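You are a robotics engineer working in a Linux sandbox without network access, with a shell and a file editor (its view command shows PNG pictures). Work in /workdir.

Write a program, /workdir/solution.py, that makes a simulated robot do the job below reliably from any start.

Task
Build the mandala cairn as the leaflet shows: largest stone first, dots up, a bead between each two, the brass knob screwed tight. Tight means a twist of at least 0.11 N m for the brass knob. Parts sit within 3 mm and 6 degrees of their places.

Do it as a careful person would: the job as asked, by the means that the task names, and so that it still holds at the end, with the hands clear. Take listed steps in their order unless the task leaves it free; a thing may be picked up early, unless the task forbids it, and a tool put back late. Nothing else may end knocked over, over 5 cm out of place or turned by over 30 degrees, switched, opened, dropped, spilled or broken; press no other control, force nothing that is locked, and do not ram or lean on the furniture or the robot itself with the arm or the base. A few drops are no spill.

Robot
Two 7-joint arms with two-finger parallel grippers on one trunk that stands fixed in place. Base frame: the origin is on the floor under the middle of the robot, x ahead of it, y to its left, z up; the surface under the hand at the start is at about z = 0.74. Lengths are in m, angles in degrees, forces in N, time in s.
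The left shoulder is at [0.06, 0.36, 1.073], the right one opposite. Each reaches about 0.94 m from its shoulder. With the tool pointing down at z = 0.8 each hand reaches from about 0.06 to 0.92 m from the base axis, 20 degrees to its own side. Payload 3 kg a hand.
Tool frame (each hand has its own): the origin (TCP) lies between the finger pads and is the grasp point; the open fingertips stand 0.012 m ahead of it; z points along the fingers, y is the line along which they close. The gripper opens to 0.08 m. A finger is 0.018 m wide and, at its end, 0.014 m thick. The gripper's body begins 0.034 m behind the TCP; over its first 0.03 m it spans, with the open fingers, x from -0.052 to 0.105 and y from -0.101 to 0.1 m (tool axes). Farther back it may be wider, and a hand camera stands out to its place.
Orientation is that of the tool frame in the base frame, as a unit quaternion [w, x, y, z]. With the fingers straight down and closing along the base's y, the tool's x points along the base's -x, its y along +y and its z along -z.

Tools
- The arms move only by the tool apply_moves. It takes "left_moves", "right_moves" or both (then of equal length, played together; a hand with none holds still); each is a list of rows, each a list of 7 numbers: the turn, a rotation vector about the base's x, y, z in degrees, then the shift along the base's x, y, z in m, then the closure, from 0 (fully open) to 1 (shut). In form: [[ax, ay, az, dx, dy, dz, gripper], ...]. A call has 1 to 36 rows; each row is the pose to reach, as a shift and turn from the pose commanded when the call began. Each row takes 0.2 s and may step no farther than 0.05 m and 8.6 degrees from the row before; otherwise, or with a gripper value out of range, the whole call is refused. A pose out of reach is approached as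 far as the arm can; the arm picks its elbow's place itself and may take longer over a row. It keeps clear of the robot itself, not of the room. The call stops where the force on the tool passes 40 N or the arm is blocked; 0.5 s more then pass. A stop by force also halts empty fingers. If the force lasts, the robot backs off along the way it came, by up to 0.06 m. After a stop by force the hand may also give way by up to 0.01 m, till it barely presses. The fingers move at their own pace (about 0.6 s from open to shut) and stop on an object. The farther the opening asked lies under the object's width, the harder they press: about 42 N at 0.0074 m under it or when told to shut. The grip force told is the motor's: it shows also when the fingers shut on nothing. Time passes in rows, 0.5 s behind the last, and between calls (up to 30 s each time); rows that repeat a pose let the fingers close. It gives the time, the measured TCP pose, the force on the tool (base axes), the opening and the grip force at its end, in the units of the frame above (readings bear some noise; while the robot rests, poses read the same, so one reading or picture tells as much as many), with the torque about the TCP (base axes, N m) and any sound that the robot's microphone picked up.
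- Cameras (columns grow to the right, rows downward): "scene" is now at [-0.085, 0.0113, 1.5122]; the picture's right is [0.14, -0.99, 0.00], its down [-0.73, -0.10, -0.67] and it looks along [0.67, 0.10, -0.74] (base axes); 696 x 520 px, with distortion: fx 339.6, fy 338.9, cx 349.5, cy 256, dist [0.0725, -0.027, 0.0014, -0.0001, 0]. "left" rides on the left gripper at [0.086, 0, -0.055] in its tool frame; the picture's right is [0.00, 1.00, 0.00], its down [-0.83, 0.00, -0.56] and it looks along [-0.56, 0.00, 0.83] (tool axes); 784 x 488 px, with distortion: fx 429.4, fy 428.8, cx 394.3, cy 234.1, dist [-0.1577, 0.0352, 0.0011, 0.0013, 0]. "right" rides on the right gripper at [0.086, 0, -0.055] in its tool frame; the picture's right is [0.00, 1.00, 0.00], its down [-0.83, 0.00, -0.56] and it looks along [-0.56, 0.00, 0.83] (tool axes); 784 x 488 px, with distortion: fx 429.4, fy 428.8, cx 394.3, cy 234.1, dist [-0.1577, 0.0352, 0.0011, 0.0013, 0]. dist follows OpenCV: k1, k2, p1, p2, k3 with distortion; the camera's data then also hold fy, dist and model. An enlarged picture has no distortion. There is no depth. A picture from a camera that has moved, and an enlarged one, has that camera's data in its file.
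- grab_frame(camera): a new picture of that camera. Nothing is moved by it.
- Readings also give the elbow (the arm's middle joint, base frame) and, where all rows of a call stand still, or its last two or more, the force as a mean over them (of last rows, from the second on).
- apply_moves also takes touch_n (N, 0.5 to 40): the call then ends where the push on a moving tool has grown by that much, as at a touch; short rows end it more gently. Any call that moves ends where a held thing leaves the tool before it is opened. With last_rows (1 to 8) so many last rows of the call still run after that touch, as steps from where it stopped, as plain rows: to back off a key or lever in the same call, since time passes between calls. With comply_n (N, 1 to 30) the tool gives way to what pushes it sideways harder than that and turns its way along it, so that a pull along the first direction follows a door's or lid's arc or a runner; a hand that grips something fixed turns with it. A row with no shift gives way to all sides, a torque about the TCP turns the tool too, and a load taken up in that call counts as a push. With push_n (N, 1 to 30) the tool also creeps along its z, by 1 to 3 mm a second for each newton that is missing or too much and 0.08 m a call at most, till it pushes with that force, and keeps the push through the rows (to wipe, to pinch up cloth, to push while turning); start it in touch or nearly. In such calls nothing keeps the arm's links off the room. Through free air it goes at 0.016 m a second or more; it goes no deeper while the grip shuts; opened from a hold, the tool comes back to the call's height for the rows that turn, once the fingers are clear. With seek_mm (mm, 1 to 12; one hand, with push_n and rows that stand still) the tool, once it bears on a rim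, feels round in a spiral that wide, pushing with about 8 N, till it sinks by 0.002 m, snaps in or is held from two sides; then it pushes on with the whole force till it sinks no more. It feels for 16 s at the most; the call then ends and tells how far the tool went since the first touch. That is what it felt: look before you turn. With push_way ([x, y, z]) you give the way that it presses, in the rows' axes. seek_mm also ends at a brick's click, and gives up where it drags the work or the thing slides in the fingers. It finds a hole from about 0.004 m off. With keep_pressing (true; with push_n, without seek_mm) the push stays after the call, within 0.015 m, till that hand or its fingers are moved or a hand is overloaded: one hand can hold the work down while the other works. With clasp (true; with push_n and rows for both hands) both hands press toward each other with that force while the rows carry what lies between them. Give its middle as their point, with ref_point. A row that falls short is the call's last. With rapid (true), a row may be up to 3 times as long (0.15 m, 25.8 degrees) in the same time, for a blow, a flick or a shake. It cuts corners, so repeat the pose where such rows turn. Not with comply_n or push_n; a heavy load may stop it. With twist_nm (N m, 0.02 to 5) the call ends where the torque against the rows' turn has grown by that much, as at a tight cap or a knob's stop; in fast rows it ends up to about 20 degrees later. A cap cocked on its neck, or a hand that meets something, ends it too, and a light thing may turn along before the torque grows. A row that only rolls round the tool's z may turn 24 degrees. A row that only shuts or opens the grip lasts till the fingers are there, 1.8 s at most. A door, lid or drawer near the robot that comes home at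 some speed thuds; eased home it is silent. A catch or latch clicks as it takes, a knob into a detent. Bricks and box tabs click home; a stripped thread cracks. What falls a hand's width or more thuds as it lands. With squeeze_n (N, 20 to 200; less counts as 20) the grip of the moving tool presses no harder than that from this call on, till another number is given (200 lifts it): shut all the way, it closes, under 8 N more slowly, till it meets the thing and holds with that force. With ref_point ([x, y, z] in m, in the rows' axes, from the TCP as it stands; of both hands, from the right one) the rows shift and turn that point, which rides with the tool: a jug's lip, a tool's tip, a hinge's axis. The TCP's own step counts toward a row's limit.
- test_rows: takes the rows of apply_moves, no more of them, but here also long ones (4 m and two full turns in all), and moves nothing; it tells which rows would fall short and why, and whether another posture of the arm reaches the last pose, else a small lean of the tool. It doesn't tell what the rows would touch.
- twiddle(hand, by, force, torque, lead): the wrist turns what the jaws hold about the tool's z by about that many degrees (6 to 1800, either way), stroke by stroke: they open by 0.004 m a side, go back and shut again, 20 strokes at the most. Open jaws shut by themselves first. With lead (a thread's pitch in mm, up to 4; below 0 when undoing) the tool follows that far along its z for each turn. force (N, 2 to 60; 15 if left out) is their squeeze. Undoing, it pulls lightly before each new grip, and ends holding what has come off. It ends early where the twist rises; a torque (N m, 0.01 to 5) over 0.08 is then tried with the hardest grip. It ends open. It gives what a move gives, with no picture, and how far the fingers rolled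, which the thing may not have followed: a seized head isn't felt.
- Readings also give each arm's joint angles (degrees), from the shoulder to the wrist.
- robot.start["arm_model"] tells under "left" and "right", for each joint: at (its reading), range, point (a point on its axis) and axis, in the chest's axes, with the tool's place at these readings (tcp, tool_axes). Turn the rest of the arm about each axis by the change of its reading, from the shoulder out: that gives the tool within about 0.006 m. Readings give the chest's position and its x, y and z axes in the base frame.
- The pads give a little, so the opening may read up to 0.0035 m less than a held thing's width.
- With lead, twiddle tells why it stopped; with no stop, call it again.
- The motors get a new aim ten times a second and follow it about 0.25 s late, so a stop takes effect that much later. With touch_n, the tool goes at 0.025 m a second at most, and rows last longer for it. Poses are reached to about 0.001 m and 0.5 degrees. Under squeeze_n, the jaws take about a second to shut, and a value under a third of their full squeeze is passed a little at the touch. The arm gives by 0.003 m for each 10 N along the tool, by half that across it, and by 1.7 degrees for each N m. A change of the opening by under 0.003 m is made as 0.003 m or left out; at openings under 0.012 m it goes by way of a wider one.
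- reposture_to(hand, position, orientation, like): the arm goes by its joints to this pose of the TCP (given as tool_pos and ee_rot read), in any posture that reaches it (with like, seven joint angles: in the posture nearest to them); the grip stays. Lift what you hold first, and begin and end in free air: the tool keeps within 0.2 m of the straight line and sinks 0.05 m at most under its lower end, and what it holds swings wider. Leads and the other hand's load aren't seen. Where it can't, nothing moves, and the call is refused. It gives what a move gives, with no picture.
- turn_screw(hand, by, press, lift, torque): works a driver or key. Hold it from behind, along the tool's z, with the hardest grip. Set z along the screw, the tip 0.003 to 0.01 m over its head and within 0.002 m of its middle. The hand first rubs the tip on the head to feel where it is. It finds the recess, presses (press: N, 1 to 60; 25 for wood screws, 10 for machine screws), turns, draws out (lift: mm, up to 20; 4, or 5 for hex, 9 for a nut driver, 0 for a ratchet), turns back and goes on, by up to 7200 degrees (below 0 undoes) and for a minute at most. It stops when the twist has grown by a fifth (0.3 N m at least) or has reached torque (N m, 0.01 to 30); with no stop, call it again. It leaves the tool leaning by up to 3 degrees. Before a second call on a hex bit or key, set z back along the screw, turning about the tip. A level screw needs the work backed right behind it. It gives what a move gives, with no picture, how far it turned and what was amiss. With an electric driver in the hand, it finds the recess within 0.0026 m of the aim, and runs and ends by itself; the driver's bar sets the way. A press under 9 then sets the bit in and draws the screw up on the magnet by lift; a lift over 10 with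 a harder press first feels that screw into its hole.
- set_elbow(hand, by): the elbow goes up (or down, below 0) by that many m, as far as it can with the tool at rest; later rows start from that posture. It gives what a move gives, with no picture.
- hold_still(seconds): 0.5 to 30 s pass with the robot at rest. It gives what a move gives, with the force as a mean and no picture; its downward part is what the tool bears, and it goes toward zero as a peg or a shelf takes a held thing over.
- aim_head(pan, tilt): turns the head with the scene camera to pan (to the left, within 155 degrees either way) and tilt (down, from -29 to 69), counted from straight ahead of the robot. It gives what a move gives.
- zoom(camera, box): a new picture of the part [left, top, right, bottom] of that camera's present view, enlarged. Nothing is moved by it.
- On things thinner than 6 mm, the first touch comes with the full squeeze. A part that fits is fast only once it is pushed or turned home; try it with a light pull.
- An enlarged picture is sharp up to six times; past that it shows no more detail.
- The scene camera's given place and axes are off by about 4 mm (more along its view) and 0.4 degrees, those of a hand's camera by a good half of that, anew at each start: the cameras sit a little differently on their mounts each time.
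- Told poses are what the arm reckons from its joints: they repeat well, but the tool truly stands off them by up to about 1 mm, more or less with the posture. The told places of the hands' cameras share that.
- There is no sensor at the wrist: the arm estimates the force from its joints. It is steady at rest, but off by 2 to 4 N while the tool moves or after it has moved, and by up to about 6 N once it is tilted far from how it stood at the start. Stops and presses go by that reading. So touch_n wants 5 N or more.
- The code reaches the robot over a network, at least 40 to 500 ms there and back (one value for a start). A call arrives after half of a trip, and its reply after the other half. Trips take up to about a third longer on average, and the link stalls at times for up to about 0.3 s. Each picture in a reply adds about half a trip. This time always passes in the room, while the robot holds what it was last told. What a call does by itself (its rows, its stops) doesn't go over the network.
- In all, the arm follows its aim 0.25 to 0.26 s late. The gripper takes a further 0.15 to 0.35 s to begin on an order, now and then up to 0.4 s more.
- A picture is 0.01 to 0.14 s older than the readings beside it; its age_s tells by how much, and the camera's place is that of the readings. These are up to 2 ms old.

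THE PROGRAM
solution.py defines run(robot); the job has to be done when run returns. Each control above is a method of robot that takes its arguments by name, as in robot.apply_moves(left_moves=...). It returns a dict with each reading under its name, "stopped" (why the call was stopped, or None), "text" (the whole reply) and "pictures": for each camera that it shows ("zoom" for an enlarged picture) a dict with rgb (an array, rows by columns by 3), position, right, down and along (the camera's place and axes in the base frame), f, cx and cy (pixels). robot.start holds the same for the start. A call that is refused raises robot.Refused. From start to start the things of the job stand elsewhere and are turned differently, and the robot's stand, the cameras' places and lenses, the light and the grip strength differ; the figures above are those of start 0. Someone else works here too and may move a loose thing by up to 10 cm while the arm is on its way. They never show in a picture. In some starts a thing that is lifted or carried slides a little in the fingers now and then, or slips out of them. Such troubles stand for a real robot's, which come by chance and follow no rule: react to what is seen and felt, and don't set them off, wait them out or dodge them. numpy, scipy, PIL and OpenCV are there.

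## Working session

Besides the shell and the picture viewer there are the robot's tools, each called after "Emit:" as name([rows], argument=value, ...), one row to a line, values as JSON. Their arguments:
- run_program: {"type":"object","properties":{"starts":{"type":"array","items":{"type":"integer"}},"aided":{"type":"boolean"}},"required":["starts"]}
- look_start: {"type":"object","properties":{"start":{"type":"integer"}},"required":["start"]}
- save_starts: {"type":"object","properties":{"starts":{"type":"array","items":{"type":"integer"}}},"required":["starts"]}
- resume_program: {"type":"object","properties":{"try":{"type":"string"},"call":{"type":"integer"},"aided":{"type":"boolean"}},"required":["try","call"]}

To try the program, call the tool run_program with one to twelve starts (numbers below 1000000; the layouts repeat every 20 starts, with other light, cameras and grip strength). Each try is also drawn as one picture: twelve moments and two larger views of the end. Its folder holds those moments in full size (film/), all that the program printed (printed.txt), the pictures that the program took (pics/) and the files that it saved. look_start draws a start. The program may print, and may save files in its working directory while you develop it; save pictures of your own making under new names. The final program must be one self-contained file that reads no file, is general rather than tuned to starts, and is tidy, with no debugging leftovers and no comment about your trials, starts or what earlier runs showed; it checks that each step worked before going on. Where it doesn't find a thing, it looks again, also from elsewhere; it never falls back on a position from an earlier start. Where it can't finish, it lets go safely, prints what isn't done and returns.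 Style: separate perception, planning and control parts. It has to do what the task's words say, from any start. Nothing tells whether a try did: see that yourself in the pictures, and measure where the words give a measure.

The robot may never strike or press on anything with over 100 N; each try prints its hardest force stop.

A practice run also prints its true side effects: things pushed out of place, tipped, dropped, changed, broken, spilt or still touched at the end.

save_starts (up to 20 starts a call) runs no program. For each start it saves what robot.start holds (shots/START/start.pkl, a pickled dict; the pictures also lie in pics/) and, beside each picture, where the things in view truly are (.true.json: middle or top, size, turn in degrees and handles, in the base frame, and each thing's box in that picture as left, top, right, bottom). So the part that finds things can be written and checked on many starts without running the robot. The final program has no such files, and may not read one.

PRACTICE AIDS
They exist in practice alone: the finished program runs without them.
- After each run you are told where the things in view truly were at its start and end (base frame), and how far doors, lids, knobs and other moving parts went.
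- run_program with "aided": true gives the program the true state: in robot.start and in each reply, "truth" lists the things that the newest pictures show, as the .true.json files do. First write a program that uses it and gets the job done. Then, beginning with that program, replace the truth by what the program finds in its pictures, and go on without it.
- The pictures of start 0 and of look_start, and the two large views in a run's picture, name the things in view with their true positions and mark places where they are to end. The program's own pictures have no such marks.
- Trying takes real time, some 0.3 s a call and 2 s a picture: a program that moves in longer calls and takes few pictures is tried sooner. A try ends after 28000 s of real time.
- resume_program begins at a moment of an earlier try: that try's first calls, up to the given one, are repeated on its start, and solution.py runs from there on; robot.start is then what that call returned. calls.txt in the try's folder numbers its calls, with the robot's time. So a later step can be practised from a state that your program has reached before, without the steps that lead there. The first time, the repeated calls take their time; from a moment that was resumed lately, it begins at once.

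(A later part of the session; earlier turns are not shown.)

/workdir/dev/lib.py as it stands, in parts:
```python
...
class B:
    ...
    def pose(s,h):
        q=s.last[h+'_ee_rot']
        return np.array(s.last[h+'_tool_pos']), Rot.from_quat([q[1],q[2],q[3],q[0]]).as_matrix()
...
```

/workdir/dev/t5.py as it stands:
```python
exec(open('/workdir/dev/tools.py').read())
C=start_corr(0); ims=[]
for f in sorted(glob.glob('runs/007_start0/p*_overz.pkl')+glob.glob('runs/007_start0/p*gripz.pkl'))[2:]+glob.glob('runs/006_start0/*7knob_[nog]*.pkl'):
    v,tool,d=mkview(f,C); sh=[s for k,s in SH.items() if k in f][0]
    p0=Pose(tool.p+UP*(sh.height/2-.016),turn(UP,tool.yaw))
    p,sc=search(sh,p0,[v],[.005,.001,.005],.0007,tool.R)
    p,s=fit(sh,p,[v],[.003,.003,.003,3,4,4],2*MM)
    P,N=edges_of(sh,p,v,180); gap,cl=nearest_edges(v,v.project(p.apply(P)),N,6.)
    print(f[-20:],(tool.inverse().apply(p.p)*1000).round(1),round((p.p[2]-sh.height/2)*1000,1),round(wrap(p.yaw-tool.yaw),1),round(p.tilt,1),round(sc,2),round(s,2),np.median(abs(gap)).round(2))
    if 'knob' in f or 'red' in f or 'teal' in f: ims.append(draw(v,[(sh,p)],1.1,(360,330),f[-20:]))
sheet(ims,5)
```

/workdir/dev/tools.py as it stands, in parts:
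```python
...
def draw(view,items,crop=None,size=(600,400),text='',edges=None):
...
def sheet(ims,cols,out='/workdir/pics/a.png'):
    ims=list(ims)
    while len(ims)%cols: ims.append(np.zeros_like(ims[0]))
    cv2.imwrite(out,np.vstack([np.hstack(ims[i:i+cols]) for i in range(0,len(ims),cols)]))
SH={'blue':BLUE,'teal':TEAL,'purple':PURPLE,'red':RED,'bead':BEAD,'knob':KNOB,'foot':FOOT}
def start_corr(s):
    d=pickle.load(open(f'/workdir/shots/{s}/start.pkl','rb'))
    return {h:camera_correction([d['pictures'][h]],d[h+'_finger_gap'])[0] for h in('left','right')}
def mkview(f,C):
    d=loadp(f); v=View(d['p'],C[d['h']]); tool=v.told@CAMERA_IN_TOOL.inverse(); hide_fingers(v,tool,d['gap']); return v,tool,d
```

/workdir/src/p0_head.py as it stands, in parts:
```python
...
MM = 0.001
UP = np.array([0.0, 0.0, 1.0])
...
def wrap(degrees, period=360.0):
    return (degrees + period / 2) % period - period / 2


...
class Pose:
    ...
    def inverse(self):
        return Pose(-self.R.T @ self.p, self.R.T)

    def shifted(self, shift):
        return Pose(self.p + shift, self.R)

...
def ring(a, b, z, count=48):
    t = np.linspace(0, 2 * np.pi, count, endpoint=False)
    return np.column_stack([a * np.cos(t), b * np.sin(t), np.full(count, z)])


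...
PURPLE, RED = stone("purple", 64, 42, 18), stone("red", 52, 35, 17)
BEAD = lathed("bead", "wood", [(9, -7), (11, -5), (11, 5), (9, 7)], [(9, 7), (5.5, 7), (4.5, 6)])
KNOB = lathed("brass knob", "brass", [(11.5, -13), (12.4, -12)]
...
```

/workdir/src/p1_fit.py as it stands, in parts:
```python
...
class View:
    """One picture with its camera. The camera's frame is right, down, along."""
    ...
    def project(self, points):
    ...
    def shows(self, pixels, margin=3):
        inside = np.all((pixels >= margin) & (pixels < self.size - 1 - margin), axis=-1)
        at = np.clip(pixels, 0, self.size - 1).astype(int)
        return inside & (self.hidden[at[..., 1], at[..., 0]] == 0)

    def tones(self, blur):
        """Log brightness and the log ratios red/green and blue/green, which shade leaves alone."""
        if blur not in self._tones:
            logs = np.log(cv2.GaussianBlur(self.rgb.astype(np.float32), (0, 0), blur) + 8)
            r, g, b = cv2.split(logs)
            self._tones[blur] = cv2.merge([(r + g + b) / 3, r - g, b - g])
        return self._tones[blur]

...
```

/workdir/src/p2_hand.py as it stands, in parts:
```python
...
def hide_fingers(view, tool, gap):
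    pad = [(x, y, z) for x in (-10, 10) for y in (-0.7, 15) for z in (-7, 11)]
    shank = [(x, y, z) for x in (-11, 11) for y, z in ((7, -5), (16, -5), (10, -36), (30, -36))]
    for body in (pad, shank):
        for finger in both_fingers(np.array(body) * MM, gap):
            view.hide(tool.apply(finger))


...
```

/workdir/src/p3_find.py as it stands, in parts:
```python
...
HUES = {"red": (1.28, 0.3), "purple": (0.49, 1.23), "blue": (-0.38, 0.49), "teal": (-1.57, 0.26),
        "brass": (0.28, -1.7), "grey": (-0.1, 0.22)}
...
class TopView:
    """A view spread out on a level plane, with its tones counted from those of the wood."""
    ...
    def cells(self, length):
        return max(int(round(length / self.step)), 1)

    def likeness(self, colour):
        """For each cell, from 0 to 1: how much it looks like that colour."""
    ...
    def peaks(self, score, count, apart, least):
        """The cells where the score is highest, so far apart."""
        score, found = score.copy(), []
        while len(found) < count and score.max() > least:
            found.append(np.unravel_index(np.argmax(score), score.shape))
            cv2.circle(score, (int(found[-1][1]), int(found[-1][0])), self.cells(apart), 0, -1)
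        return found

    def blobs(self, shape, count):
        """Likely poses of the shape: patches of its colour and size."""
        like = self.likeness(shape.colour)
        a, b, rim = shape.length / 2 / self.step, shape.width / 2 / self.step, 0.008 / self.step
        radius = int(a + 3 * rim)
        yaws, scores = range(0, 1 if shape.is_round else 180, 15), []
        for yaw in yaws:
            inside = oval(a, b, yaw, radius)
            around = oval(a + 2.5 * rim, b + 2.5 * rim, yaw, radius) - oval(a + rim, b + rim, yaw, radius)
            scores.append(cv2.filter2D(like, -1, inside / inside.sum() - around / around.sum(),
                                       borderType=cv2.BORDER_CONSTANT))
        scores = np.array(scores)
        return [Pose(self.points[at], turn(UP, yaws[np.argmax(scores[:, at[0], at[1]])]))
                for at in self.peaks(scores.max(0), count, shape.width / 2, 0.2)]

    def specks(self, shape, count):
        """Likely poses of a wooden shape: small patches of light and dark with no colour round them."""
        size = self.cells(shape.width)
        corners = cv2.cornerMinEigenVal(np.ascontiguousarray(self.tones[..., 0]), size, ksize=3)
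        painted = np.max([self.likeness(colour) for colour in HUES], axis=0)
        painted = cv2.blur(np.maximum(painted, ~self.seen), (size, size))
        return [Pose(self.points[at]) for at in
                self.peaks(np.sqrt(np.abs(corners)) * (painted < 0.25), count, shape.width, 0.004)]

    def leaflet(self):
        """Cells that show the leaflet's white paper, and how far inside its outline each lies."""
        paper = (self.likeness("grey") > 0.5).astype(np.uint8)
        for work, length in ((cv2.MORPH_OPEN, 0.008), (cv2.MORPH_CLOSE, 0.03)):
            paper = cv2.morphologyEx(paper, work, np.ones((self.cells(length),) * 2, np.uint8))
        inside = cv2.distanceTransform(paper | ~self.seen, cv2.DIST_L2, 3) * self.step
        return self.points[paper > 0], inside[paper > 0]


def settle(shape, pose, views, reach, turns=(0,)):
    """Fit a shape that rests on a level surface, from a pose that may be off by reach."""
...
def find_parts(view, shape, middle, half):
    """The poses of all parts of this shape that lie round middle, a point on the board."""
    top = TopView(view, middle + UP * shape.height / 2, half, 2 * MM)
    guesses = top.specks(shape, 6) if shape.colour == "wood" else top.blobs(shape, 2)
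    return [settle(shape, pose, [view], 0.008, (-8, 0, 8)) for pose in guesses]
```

```bash
cd /workdir; cat > dev/t7.py <<'E'
exec(open('/workdir/dev/tools.py').read())
def truth(T): return T['things'] if isinstance(T,dict) else T
cases=[]
for s in sorted(int(s) for s in os.listdir('shots')):
    d=pickle.load(open(f'shots/{s}/start.pkl','rb')); C=start_corr(s)
    T=json.load(open(f'shots/{s}/pics/000_scene.true.json'))['things']
    for h in ('left','right'):
        v=View(d['pictures'][h],C[h]); hide_fingers(v,v.told@CAMERA_IN_TOOL.inverse(),0.08); cases.append((f'{s}{h[0]}',v,T,h))
    for f in sorted(glob.glob(f'runs/012_start{s}/p*.pkl')):
        v,tool,dd=mkview(f,C); TT=truth(dd['truth']); cases.append((f'{s}{f[-9:-4]}{dd["h"][0]}',v,TT+[t for t in T if t['name'] not in [x['name'] for x in TT] or ('bead' in t['name'] and t not in TT and not any(np.linalg.norm(np.array(t['centre'])-x['centre'])<.005 for x in TT))],dd['h']))
good={};bad={};miss={}
for name,v,T,h in cases:
    f=np.array([t for t in T if 'foot' in t['name']][0]['centre']); f[2]=0.749
    side=1 if h=='left' else -1
    mid=f+[-0.02,side*0.22,0]; half=(0.17,0.22)
    for k,sh in SH.items():
        if k=='foot': continue
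        t0=time.time(); found=find_parts(v,sh,mid,half); dt=time.time()-t0
        tr=[t for t in T if k in t['name']]
        for p,su in found:
            t=min(tr,key=lambda t:np.linalg.norm(p.p-t['centre'])); e=np.linalg.norm(p.p-t['centre'])
            if e<0.008: good.setdefault(k,[]).append((su,e*1000,0 if sh.is_round else abs(wrap(p.yaw-t['yaw'],180)),dt,name))
            else: bad.setdefault(k,[]).append((round(su,2),name,((p.p-f)[:2]*1000).round().tolist()))
        for t in tr:
            c=np.array(t['centre'])
            if np.all(abs(c-mid)[:2]<half) and v.shows(v.project(c+sh.hull*1.2)).all() and not any(np.linalg.norm(p.p-c)<.008 for p,_ in found): miss.setdefault(k,[]).append(name)
for k in good:
    g=np.array([x[:4] for x in good[k]])
    print(k,len(g),'support',np.percentile(g[:,0],[0,5,50]).round(2),'err',np.percentile(g[:,1],[50,95,100]).round(1),'yaw',np.percentile(g[:,2],[50,100]).round(1),'t',g[:,3].mean().round(2),'worst',[(round(x[0],2),x[4]) for x in sorted(good[k])[:4]])
    print('   miss',miss.get(k)); print('   bad',len(bad.get(k,[])),sorted(bad.get(k,[]))[::-1][:7])
E
python3 dev/t7.py
```

```text
blue 32 support [0.88 0.91 0.97] err [1.2 2.4 2.7] yaw [0.6 0.8] t 0.12 worst [(0.88, '222l'), (0.91, '10l'), (0.92, '0l'), (0.93, '3l')]
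   miss None
   bad 149 [(0.67, '13r', [16.0, -30.0]), (0.65, '45_lowr', [38.0, -283.0]), (0.65, '25_lowr', [36.0, -284.0]), (0.62, '1190r', [24.0, -275.0]), (0.6, '948r', [8.0, -278.0]), (0.6, '165_lowr', [37.0, -283.0]), (0.6, '11l', [-79.0, 187.0])]
purple 49 support [0.57 0.8  0.99] err [1.1 2.5 7.7] yaw [0.8 4.6] t 0.09 worst [(0.57, '11l'), (0.75, '44_lowl'), (0.76, '24_lowl'), (0.87, '64_lowl')]
   miss None
   bad 47 [(0.71, '9l', [20.0, 282.0]), (0.69, '13l', [22.0, 282.0]), (0.62, '1l', [17.0, 264.0]), (0.61, '2l', [20.0, 280.0]), (0.59, '24_lowl', [43.0, 287.0]), (0.58, '18l', [41.0, 279.0]), (0.58, '1190l', [21.0, 284.0])]
bead 122 support [0.37 0.48 0.68] err [1.3 4.1 7.4] yaw [0. 0.] t 0.13 worst [(0.37, '2_postl'), (0.39, '74_lowl'), (0.42, '1r'), (0.43, '343l')]
   miss ['2_postr', '44_lowl']
   bad 454 [(0.74, '16_postr', [-61.0, -300.0]), (0.72, '14r', [-68.0, -283.0]), (0.68, '11r', [-57.0, -278.0]), (0.68, '1190r', [-64.0, -281.0]), (0.67, '7_postr', [-66.0, -279.0]), (0.66, '6_postr', [-66.0, -280.0]), (0.64, '4_postr', [-64.0, -278.0])]
teal 47 support [0.76 0.78 0.92] err [1.3 2.8 2.9] yaw [0.7 2.4] t 0.08 worst [(0.76, '165_lowr'), (0.76, '2r'), (0.78, '222r'), (0.79, '8r')]
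   miss None
   bad 47 [(0.66, '5r', [17.0, -290.0]), (0.65, '14r', [21.0, -286.0]), (0.64, '11r', [16.0, -291.0]), (0.59, '827r', [11.0, -258.0]), (0.59, '585r', [18.0, -289.0]), (0.58, '10r', [14.0, -286.0]), (0.57, '17r', [17.0, -289.0])]
red 54 support [0.42 0.45 0.96] err [1.6 7.3 8. ] yaw [ 1.4 25.8] t 0.09 worst [(0.42, '4_postr'), (0.43, '12r'), (0.44, '14r'), (0.45, '9r')]
   miss None
   bad 36 [(0.58, '165_lowr', [-72.0, -185.0]), (0.55, '11r', [-50.0, -207.0]), (0.53, '948r', [-68.0, -191.0]), (0.53, '1190r', [-77.0, -197.0]), (0.53, '0r', [-71.0, -193.0]), (0.52, '16_postr', [-68.0, -190.0]), (0.51, '706r', [-57.0, -176.0])]
knob 84 support [0.26 0.31 0.89] err [1.4 6.3 6.9] yaw [0. 0.] t 0.04 worst [(0.26, '6_postr'), (0.31, '4_postr'), (0.31, '19r'), (0.31, '7_postr')]
   miss None
   bad 0 []
```

```bash
cd /workdir; cat > dev/t8.py <<'E'
exec(open('/workdir/dev/t7.py').read().split('good={}')[0])
ims=[]
for name,v,T,h in cases:
    if name not in sys.argv[1:]: continue
    f=np.array([t for t in T if 'foot' in t['name']][0]['centre']); f[2]=0.749
    side=1 if h=='left' else -1
    top=TopView(v,f+[0.02,side*0.22,0.01],(0.21,0.22),2*MM)
    rgb=cv2.remap(v.rgb,v.project(top.points).astype(np.float32),None,1)[:,:,::-1]
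    col={'red':(0,0,255),'purple':(255,0,160),'blue':(255,60,0),'teal':(160,200,0),'brass':(0,200,255),'grey':(90,90,90)}
    L=np.clip(sum(top.likeness(c)[...,None]*np.array(col[c]) for c in col),0,255).astype(np.uint8)
    size=11; cor=np.sqrt(abs(cv2.cornerMinEigenVal(np.ascontiguousarray(top.tones[...,0]),size,ksize=3)))
    cor=cv2.cvtColor(np.clip(cor*5000,0,255).astype(np.uint8),cv2.COLOR_GRAY2BGR)
    im=np.hstack([rgb,L,cor]); im=cv2.resize(im,None,fx=1.45,fy=1.45); cv2.putText(im,name,(3,14),0,0.5,(0,255,255),1); ims.append(im)
sheet(ims,2)
E
python3 dev/t8.py 16_postr 2_postr 2_postl 4_postl 6_postr 11_postl 11_postr 44_lowl 45_lowr 7_postl
```

```text
(no output)
```

View /workdir/pics/a.png

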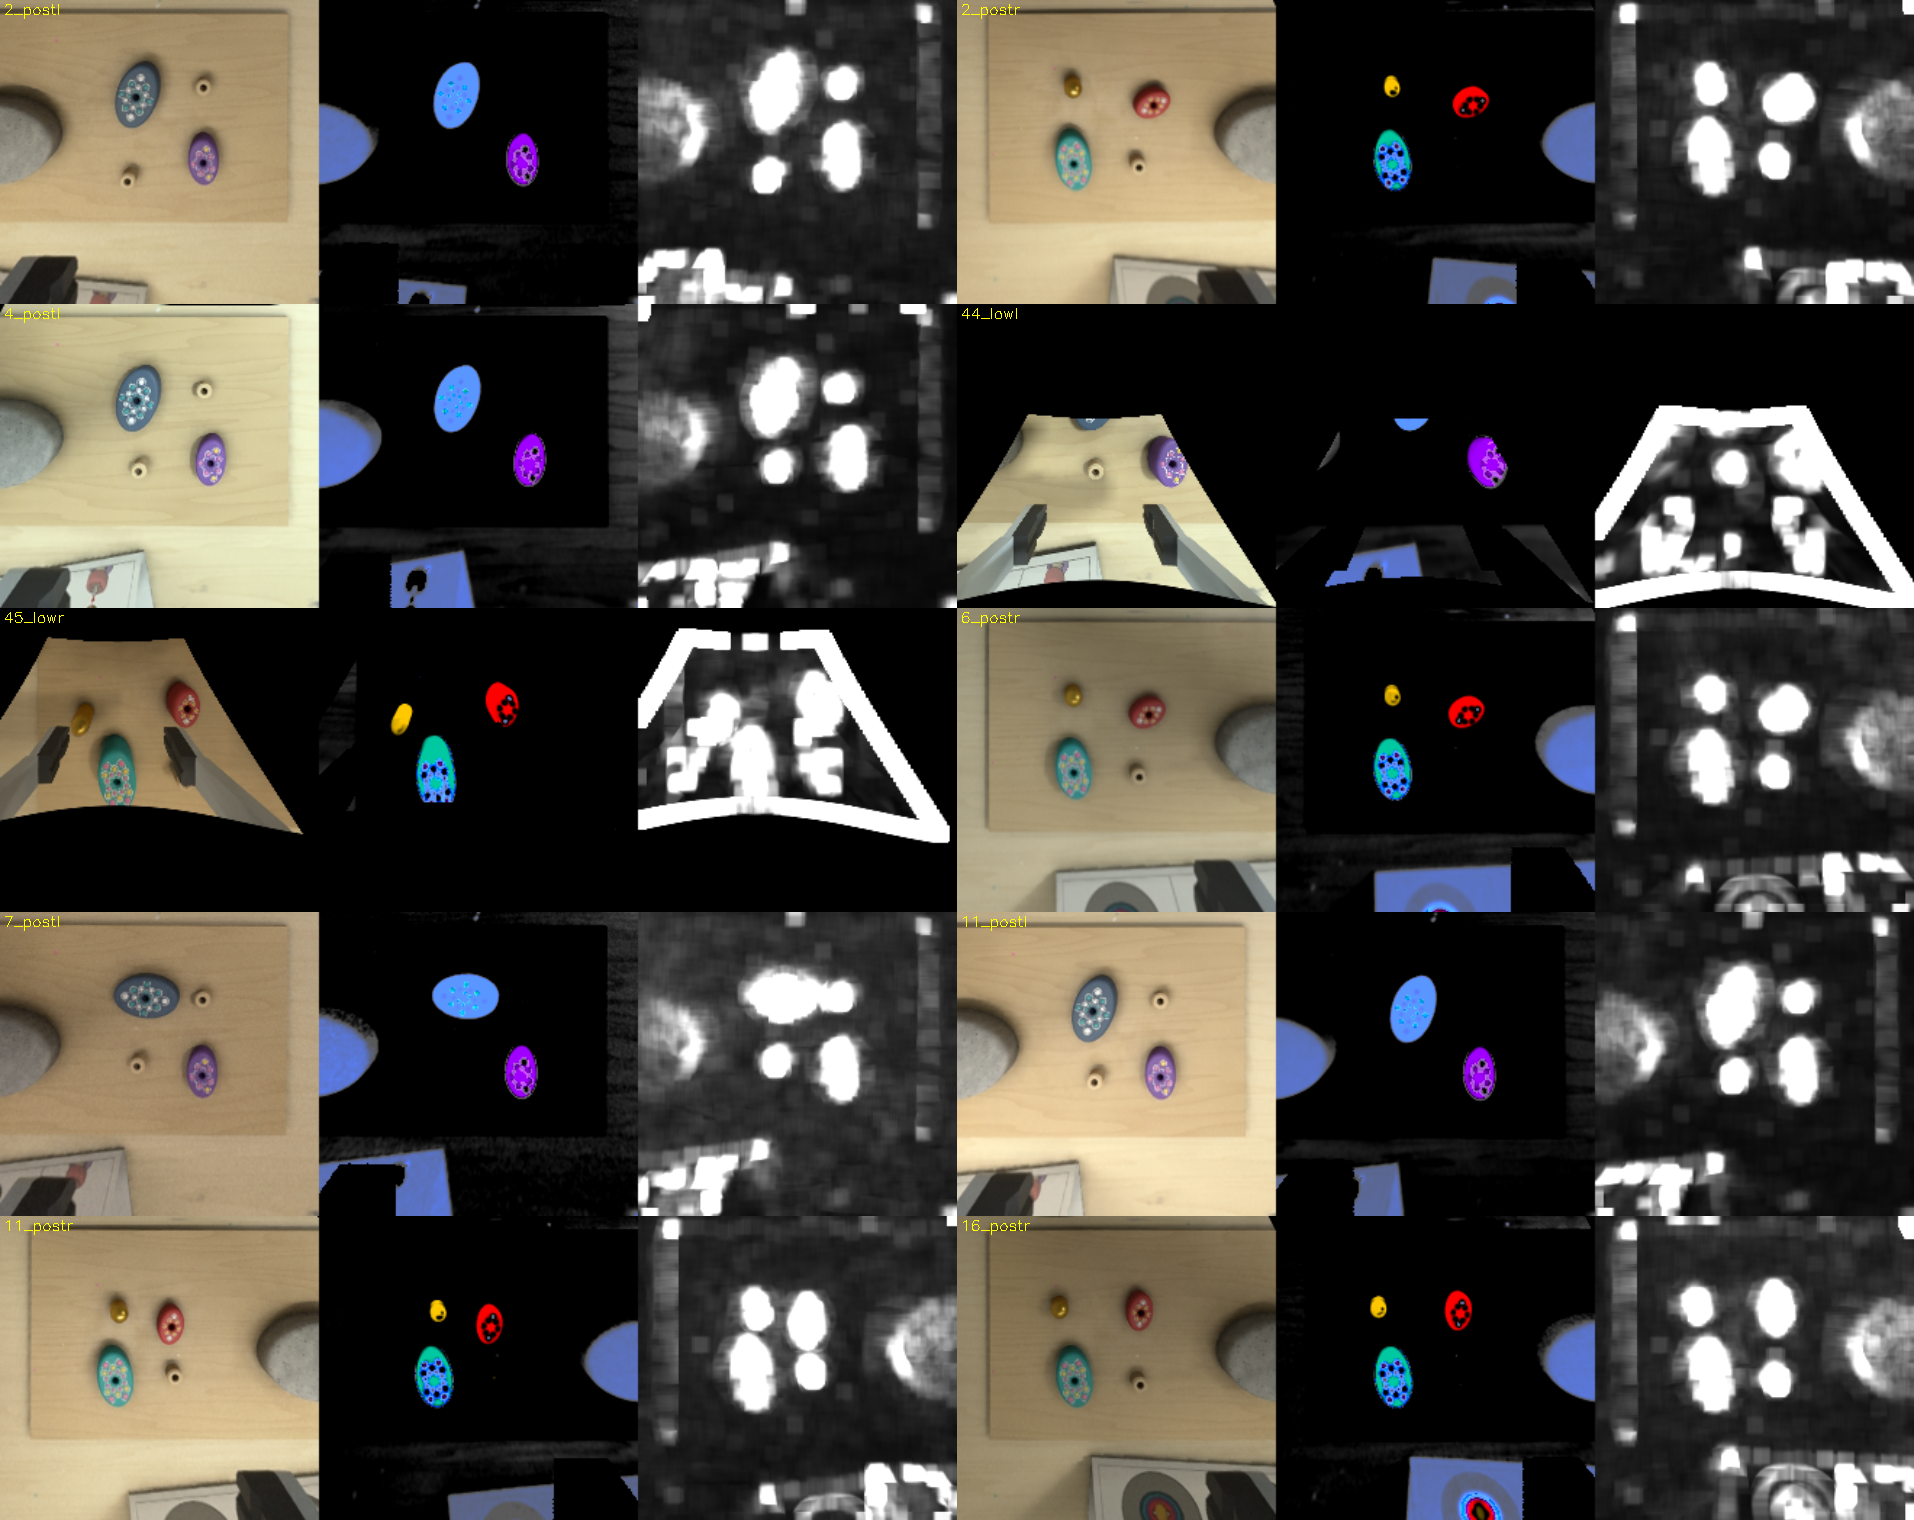

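```bash
cd /workdir; python3 - <<'E'
s=open('src/p3_find.py').read()
a=s.index('    def specks('); b=s.index('    def leaflet(')
s=s[:a]+'''    def holes(self, shape, count):
        """Likely places of a bead: a dark spot in a ring of bare wood."""
        light = cv2.GaussianBlur(self.tones[..., 0], (0, 0), 1.2 * MM / self.step)
        painted = np.max([self.likeness(colour) for colour in HUES], axis=0) > 0.8
        wall = np.where(painted | ~self.seen, -1, light)
        round_it = [np.roll(wall, tuple(at), (0, 1))
                    for at in np.round(ring(7 * MM, 7 * MM, 0, 12)[:, :2] / self.step).astype(int)]
        depth = np.sort(round_it, axis=0)[1] - light
        return [Pose(self.points[at]) for at in self.peaks(depth * self.seen, count, shape.width, 0.1)]

'''+s[b:]
s=s.replace('''    top = TopView(view, middle + UP * shape.height / 2, half, 2 * MM)
    guesses = top.specks(shape, 6) if shape.colour == "wood" else top.blobs(shape, 2)
''','''    if shape is BEAD:
        top = TopView(view, middle + UP * shape.height * 0.8, half, 1.5 * MM)
        guesses = [pose.shifted(-UP * shape.height * 0.3) for pose in top.holes(shape, 4)]
    else:
        guesses = TopView(view, middle + UP * shape.height / 2, half, 2 * MM).blobs(shape, 2)
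''').replace("count, shape.width / 2, 0.2)","count, shape.length, 0.2)")
s=s.replace("            found.append(np.unravel_index(np.argmax(score), score.shape))\n","            found.append(np.unravel_index(np.argmax(score), score.shape)); PK.append(float(score.max()))\n")
open('src/p3_find.py','w').write(s)
t=open('dev/t7.py').read()
t=t.replace("t0=time.time(); found","PK=[]; t0=time.time(); found").replace("for p,su in found:\n","for (p,su),pk in zip(found,PK):\n").replace("dt,name))","dt,pk,name))").replace("(round(su,2),name,","(round(su,2),round(pk,2),name,").replace("x[:4] for","x[:5] for").replace("'worst',[(round(x[0],2),x[4])","'peak',np.percentile(g[:,4],[0,5,50]).round(2),'worst',[(round(x[0],2),x[5])").replace("[::-1][:7])","[::-1][:5],'\\n      bypeak',sorted(bad.get(k,[]),key=lambda x:-x[1])[:5])")
open('dev/t7.py','w').write(t)
E
python3 dev/t7.py
```

```text
blue 35 support [0.88 0.91 0.98] err [1.2 2.3 2.7] yaw [0.6 4.2] t 0.12 peak [0.2  0.23 0.97] worst [(0.88, '222l'), (0.91, '10l'), (0.92, '0l'), (0.93, '3l')]
   miss None
   bad 134 [(0.67, 0.29, '13r', [16.0, -30.0]), (0.65, 0.42, '45_lowr', [38.0, -283.0]), (0.65, 0.38, '25_lowr', [36.0, -284.0]), (0.62, 0.4, '1190r', [24.0, -275.0]), (0.6, 0.43, '165_lowr', [37.0, -283.0])] 
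      bypeak [(0.39, 0.57, '8l', [-42.0, 195.0]), (0.45, 0.57, '17l', [-43.0, 195.0]), (0.48, 0.53, '4_highr', [15.0, -24.0]), (0.34, 0.52, '6_highr', [15.0, -28.0]), (0.26, 0.51, '7_highr', [9.0, -26.0])]
purple 48 support [0.75 0.87 0.99] err [1.1 2.4 3. ] yaw [0.7 2. ] t 0.07 peak [0.69 0.72 0.77] worst [(0.75, '44_lowl'), (0.76, '24_lowl'), (0.87, '64_lowl'), (0.88, '74_lowl')]
   miss None
   bad 0 [] 
      bypeak []
bead 118 support [0.43 0.52 0.68] err [1.2 3.4 6.9] yaw [0. 0.] t 0.11 peak [0.86 1.   1.44] worst [(0.43, '343l'), (0.44, '1r'), (0.48, '827l'), (0.5, '10l')]
   miss ['2_postl', '2_postr']
   bad 237 [(0.74, 1.26, '948l', [32.0, 279.0]), (0.74, 0.62, '464r', [36.0, -281.0]), (0.7, 1.16, '13l', [32.0, 282.0]), (0.7, 1.13, '101r', [-58.0, -188.0]), (0.7, 1.09, '15l', [32.0, 280.0])] 
      bypeak [(0.58, 1.86, '11_postr', [-39.0, -205.0]), (0.5, 1.82, '2_postr', [-47.0, -170.0]), (0.52, 1.74, '706r', [-46.0, -178.0]), (0.54, 1.72, '10r', [-71.0, -207.0]), (0.6, 1.7, '11r', [-40.0, -206.0])]
teal 47 support [0.76 0.78 0.92] err [1.3 2.8 2.9] yaw [0.7 2.4] t 0.06 peak [0.35 0.38 0.43] worst [(0.76, '165_lowr'), (0.76, '2r'), (0.78, '222r'), (0.79, '8r')]
   miss None
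   bad 0 [] 
      bypeak []
red 45 support [0.76 0.83 0.97] err [1.5 2.7 3. ] yaw [1.2 3.5] t 0.07 peak [0.25 0.48 0.63] worst [(0.76, '585r'), (0.82, '65_lowr'), (0.82, '165_lowr'), (0.83, '25_lowr')]
   miss None
   bad 0 [] 
      bypeak []
knob 42 support [0.54 0.75 0.91] err [1.1 2.3 3.4] yaw [0. 0.] t 0.02 peak [0.29 0.68 0.74] worst [(0.54, '585r'), (0.64, '9r'), (0.74, '12r'), (0.81, '5r')]
   miss None
   bad 0 [] 
      bypeak []
```

```bash
cd /workdir; python3 - <<'E'
s=open('src/p3_find.py').read()
s=s.replace('''        painted = np.max([self.likeness(colour) for colour in HUES], axis=0) > 0.8
        wall = np.where(painted | ~self.seen, -1, light)
''','''        painted = np.max([self.likeness(colour) for colour in HUES], axis=0) > 0.8
        painted = cv2.blur(painted.astype(np.float32), (self.cells(0.03),) * 2) > 0.3
        wall = np.where(painted | ~self.seen, -1, light)
''')
open('src/p3_find.py','w').write(s)
E
python3 dev/t7.py | grep -A3 '^bead'; cat > dev/t9.py <<'E'
exec(open('/workdir/dev/t7.py').read().split('good={}')[0])
ims=[]
for name,v,T,h in cases:
    if name not in sys.argv[1:]: continue
    f=np.array([t for t in T if 'foot' in t['name']][0]['centre']); f[2]=0.749
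    side=1 if h=='left' else -1; PK=[]
    for (p,su),pk in zip(find_parts(v,BEAD,f+[-0.02,side*0.22,0],(0.17,0.22)),PK):
        t=min([t for t in T if 'bead' in t['name']],key=lambda t:np.linalg.norm(p.p-t['centre']))
        if pk>.5: ims.append(draw(v,[(BEAD,p)],2,(300,300),f'{name} {pk:.2f} {su:.2f} {((p.p-t["centre"])*1000).round()}'))
sheet(ims,6)
E
python3 dev/t9.py 2_postl 2_postr 343l 1r 827l 10l 74_lowl 44_lowl 24_lowl 64_lowl 4_postl
```

```text
bead 118 support [0.43 0.52 0.68] err [1.2 3.4 6.9] yaw [0. 0.] t 0.1 peak [0.86 1.   1.44] worst [(0.43, '343l'), (0.44, '1r'), (0.48, '827l'), (0.5, '10l')]
   miss ['2_postl', '2_postr']
   bad 237 [(0.74, 1.26, '948l', [32.0, 279.0]), (0.74, 0.62, '464r', [36.0, -281.0]), (0.7, 1.16, '13l', [32.0, 282.0]), (0.7, 1.13, '101r', [-58.0, -188.0]), (0.7, 1.09, '15l', [32.0, 280.0])] 
      bypeak [(0.59, 1.65, '17l', [-59.0, 190.0]), (0.59, 1.61, '8l', [-58.0, 189.0]), (0.62, 1.49, '222r', [-47.0, -169.0]), (0.53, 1.46, '2l', [-59.0, 190.0]), (0.69, 1.46, '14r', [-58.0, -191.0])]
```

View /workdir/pics/a.png

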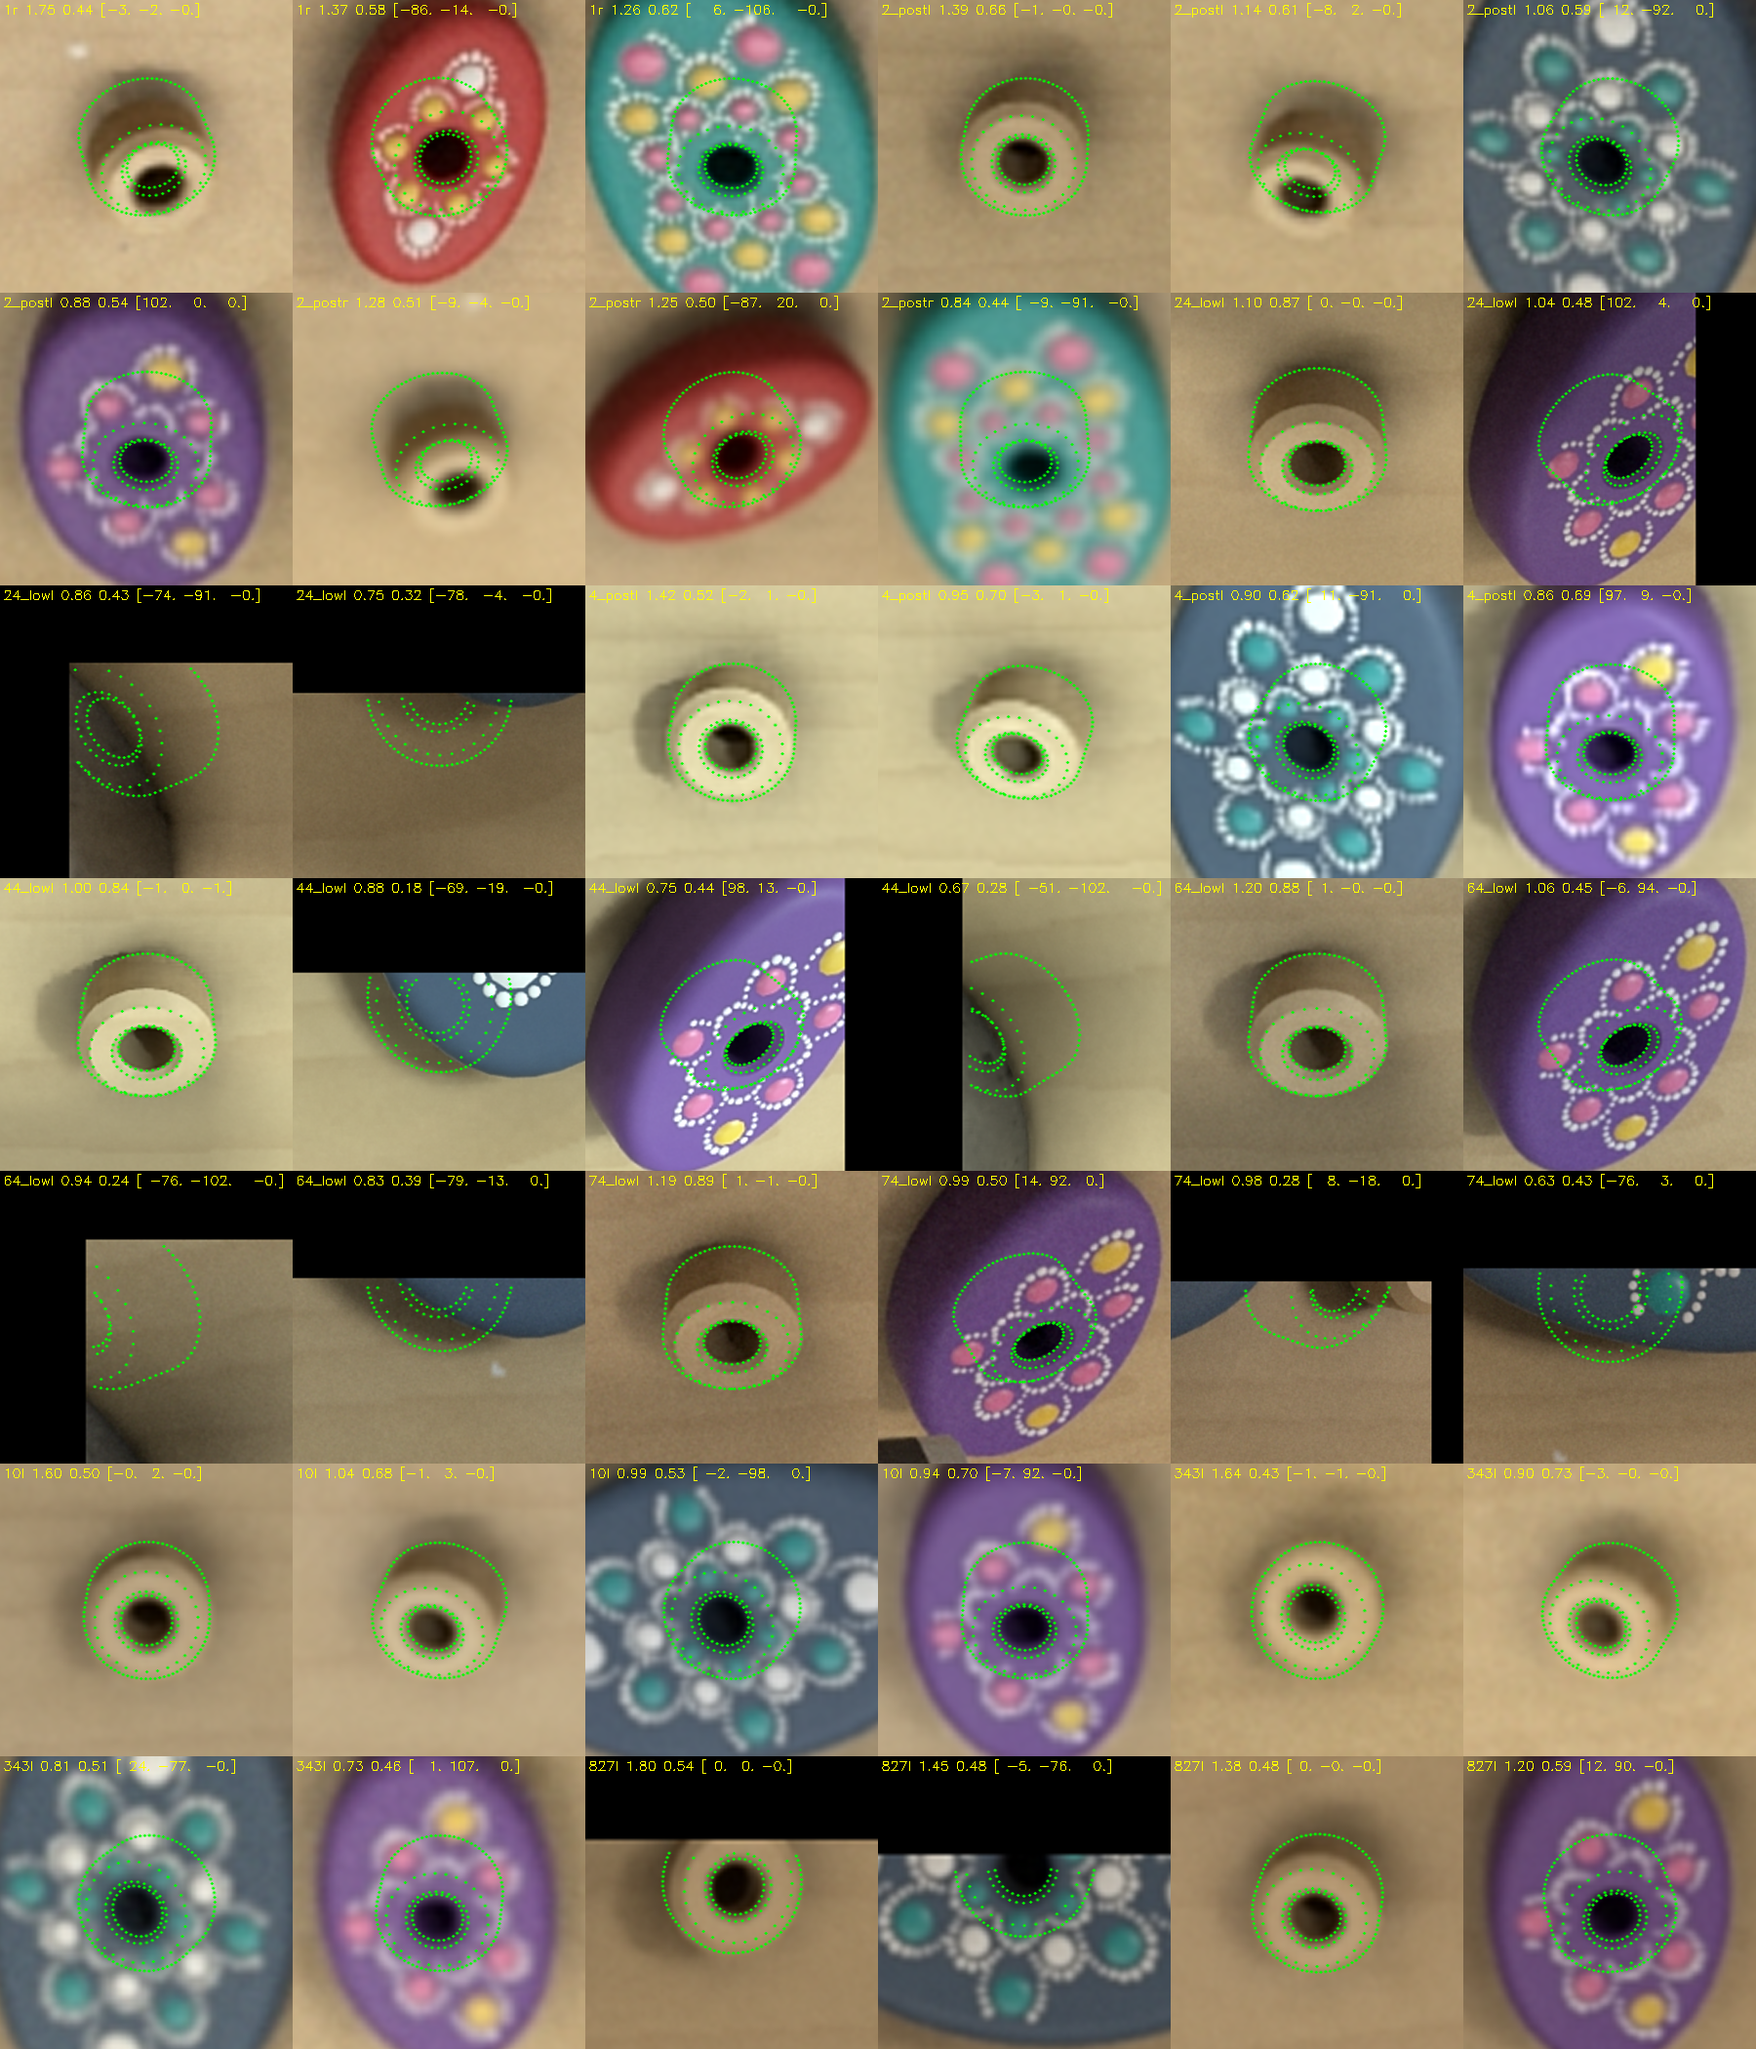

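```bash
cd /workdir; python3 - <<'E'
s=open('src/p3_find.py').read()
s=s.replace("~self.seen, -1, light)","~self.seen, -9, light)")
s=s.replace('''        guesses = [pose.shifted(-UP * shape.height * 0.3) for pose in top.holes(shape, 4)]
    else:
        guesses = TopView(view, middle + UP * shape.height / 2, half, 2 * MM).blobs(shape, 2)
''','''        guesses = [pose.shifted(-UP * shape.height * 0.3) for pose in top.holes(shape, 4)]
        return [settle(shape, pose, [view], 0.002) for pose in guesses]
    guesses = TopView(view, middle + UP * shape.height / 2, half, 2 * MM).blobs(shape, 2)
''')
open('src/p3_find.py','w').write(s)
E
python3 dev/t7.py | grep -A3 '^bead'; python3 dev/t5.py | grep bead;  sed -i 's/\[(9, 7), (5.5, 7), (4.5, 6)\])/[(11, 5), (5.5, 7), (4.5, 6)])/' src/p0_head.py; python3 dev/t7.py | grep -A3 '^bead'; python3 dev/t5.py | grep bead
```

```text
bead 120 support [0.44 0.52 0.7 ] err [1.2 2.8 3.6] yaw [0. 0.] t 0.06 peak [0.86 1.   1.43] worst [(0.44, '343l'), (0.48, '827l'), (0.5, '10l'), (0.51, '222l')]
   miss None
   bad 100 [(0.56, 0.14, '16_postr', [-47.0, -183.0]), (0.54, 0.13, '18r', [-55.0, -204.0]), (0.54, 0.11, '4_postr', [-44.0, -182.0]), (0.53, 0.11, '17r', [-32.0, -69.0]), (0.52, 0.19, '11r', [-66.0, -276.0])] 
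      bypeak [(0.3, 0.25, '4_postl', [148.0, 191.0]), (0.36, 0.25, '16_postl', [147.0, 3.0]), (0.39, 0.25, '827r', [-175.0, -381.0]), (0.38, 0.23, '2_highr', [-82.0, -283.0]), (0.5, 0.23, '24_lowl', [-5.0, 86.0])]
p018_1bead_gripz.pkl [0.7 0.1 8.8] 749.5 0.2 0.5 0.76 0.95 0.37
p021_1bead_overz.pkl [0.6 0.1 9.2] 914.5 -0.0 0.4 0.61 0.89 0.44
p034_3bead_gripz.pkl [0.2 0.1 8.7] 750.1 -0.0 0.5 0.75 0.93 0.4
p037_3bead_overz.pkl [0.  0.1 8.8] 913.8 -0.1 0.7 0.74 0.95 0.46
p053_5bead_gripz.pkl [0.8 0.  8.5] 749.7 0.3 0.5 0.77 0.93 0.41
p056_5bead_overz.pkl [0.7 0.1 9.1] 913.6 -0.1 0.2 0.59 0.88 0.39
bead 120 support [0.43 0.59 0.71] err [1.2 2.7 3.7] yaw [0. 0.] t 0.06 peak [0.86 1.   1.43] worst [(0.43, '343l'), (0.47, '827l'), (0.54, '222l'), (0.54, '4_postl')]
   miss None
   bad 100 [(0.55, 0.12, '3r', [-33.0, -66.0]), (0.52, 0.14, '948r', [-81.0, -278.0]), (0.52, 0.11, '17r', [-32.0, -69.0]), (0.52, 0.11, '11_postr', [-34.0, -74.0]), (0.51, 0.14, '16_postr', [-46.0, -183.0])] 
      bypeak [(0.32, 0.25, '4_postl', [146.0, 187.0]), (0.31, 0.25, '16_postl', [147.0, 4.0]), (0.4, 0.25, '827r', [-175.0, -381.0]), (0.35, 0.23, '2_highr', [-82.0, -281.0]), (0.47, 0.23, '24_lowl', [-5.0, 86.0])]
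p018_1bead_gripz.pkl [0.7 0.1 8.8] 749.5 -0.1 0.3 0.77 0.9 0.38
p021_1bead_overz.pkl [0.6 0.1 9.2] 914.5 0.1 0.5 0.59 0.82 0.44
p034_3bead_gripz.pkl [0.1 0.1 8.7] 750.1 0.1 0.3 0.75 0.9 0.41
p037_3bead_overz.pkl [0.1 0.1 8.7] 913.9 -0.0 0.5 0.73 0.9 0.5
p053_5bead_gripz.pkl [0.8 0.  8.5] 749.7 0.1 0.4 0.78 0.89 0.39
p056_5bead_overz.pkl [0.7 0.1 9.1] 913.6 -0.1 0.2 0.58 0.8 0.46
```

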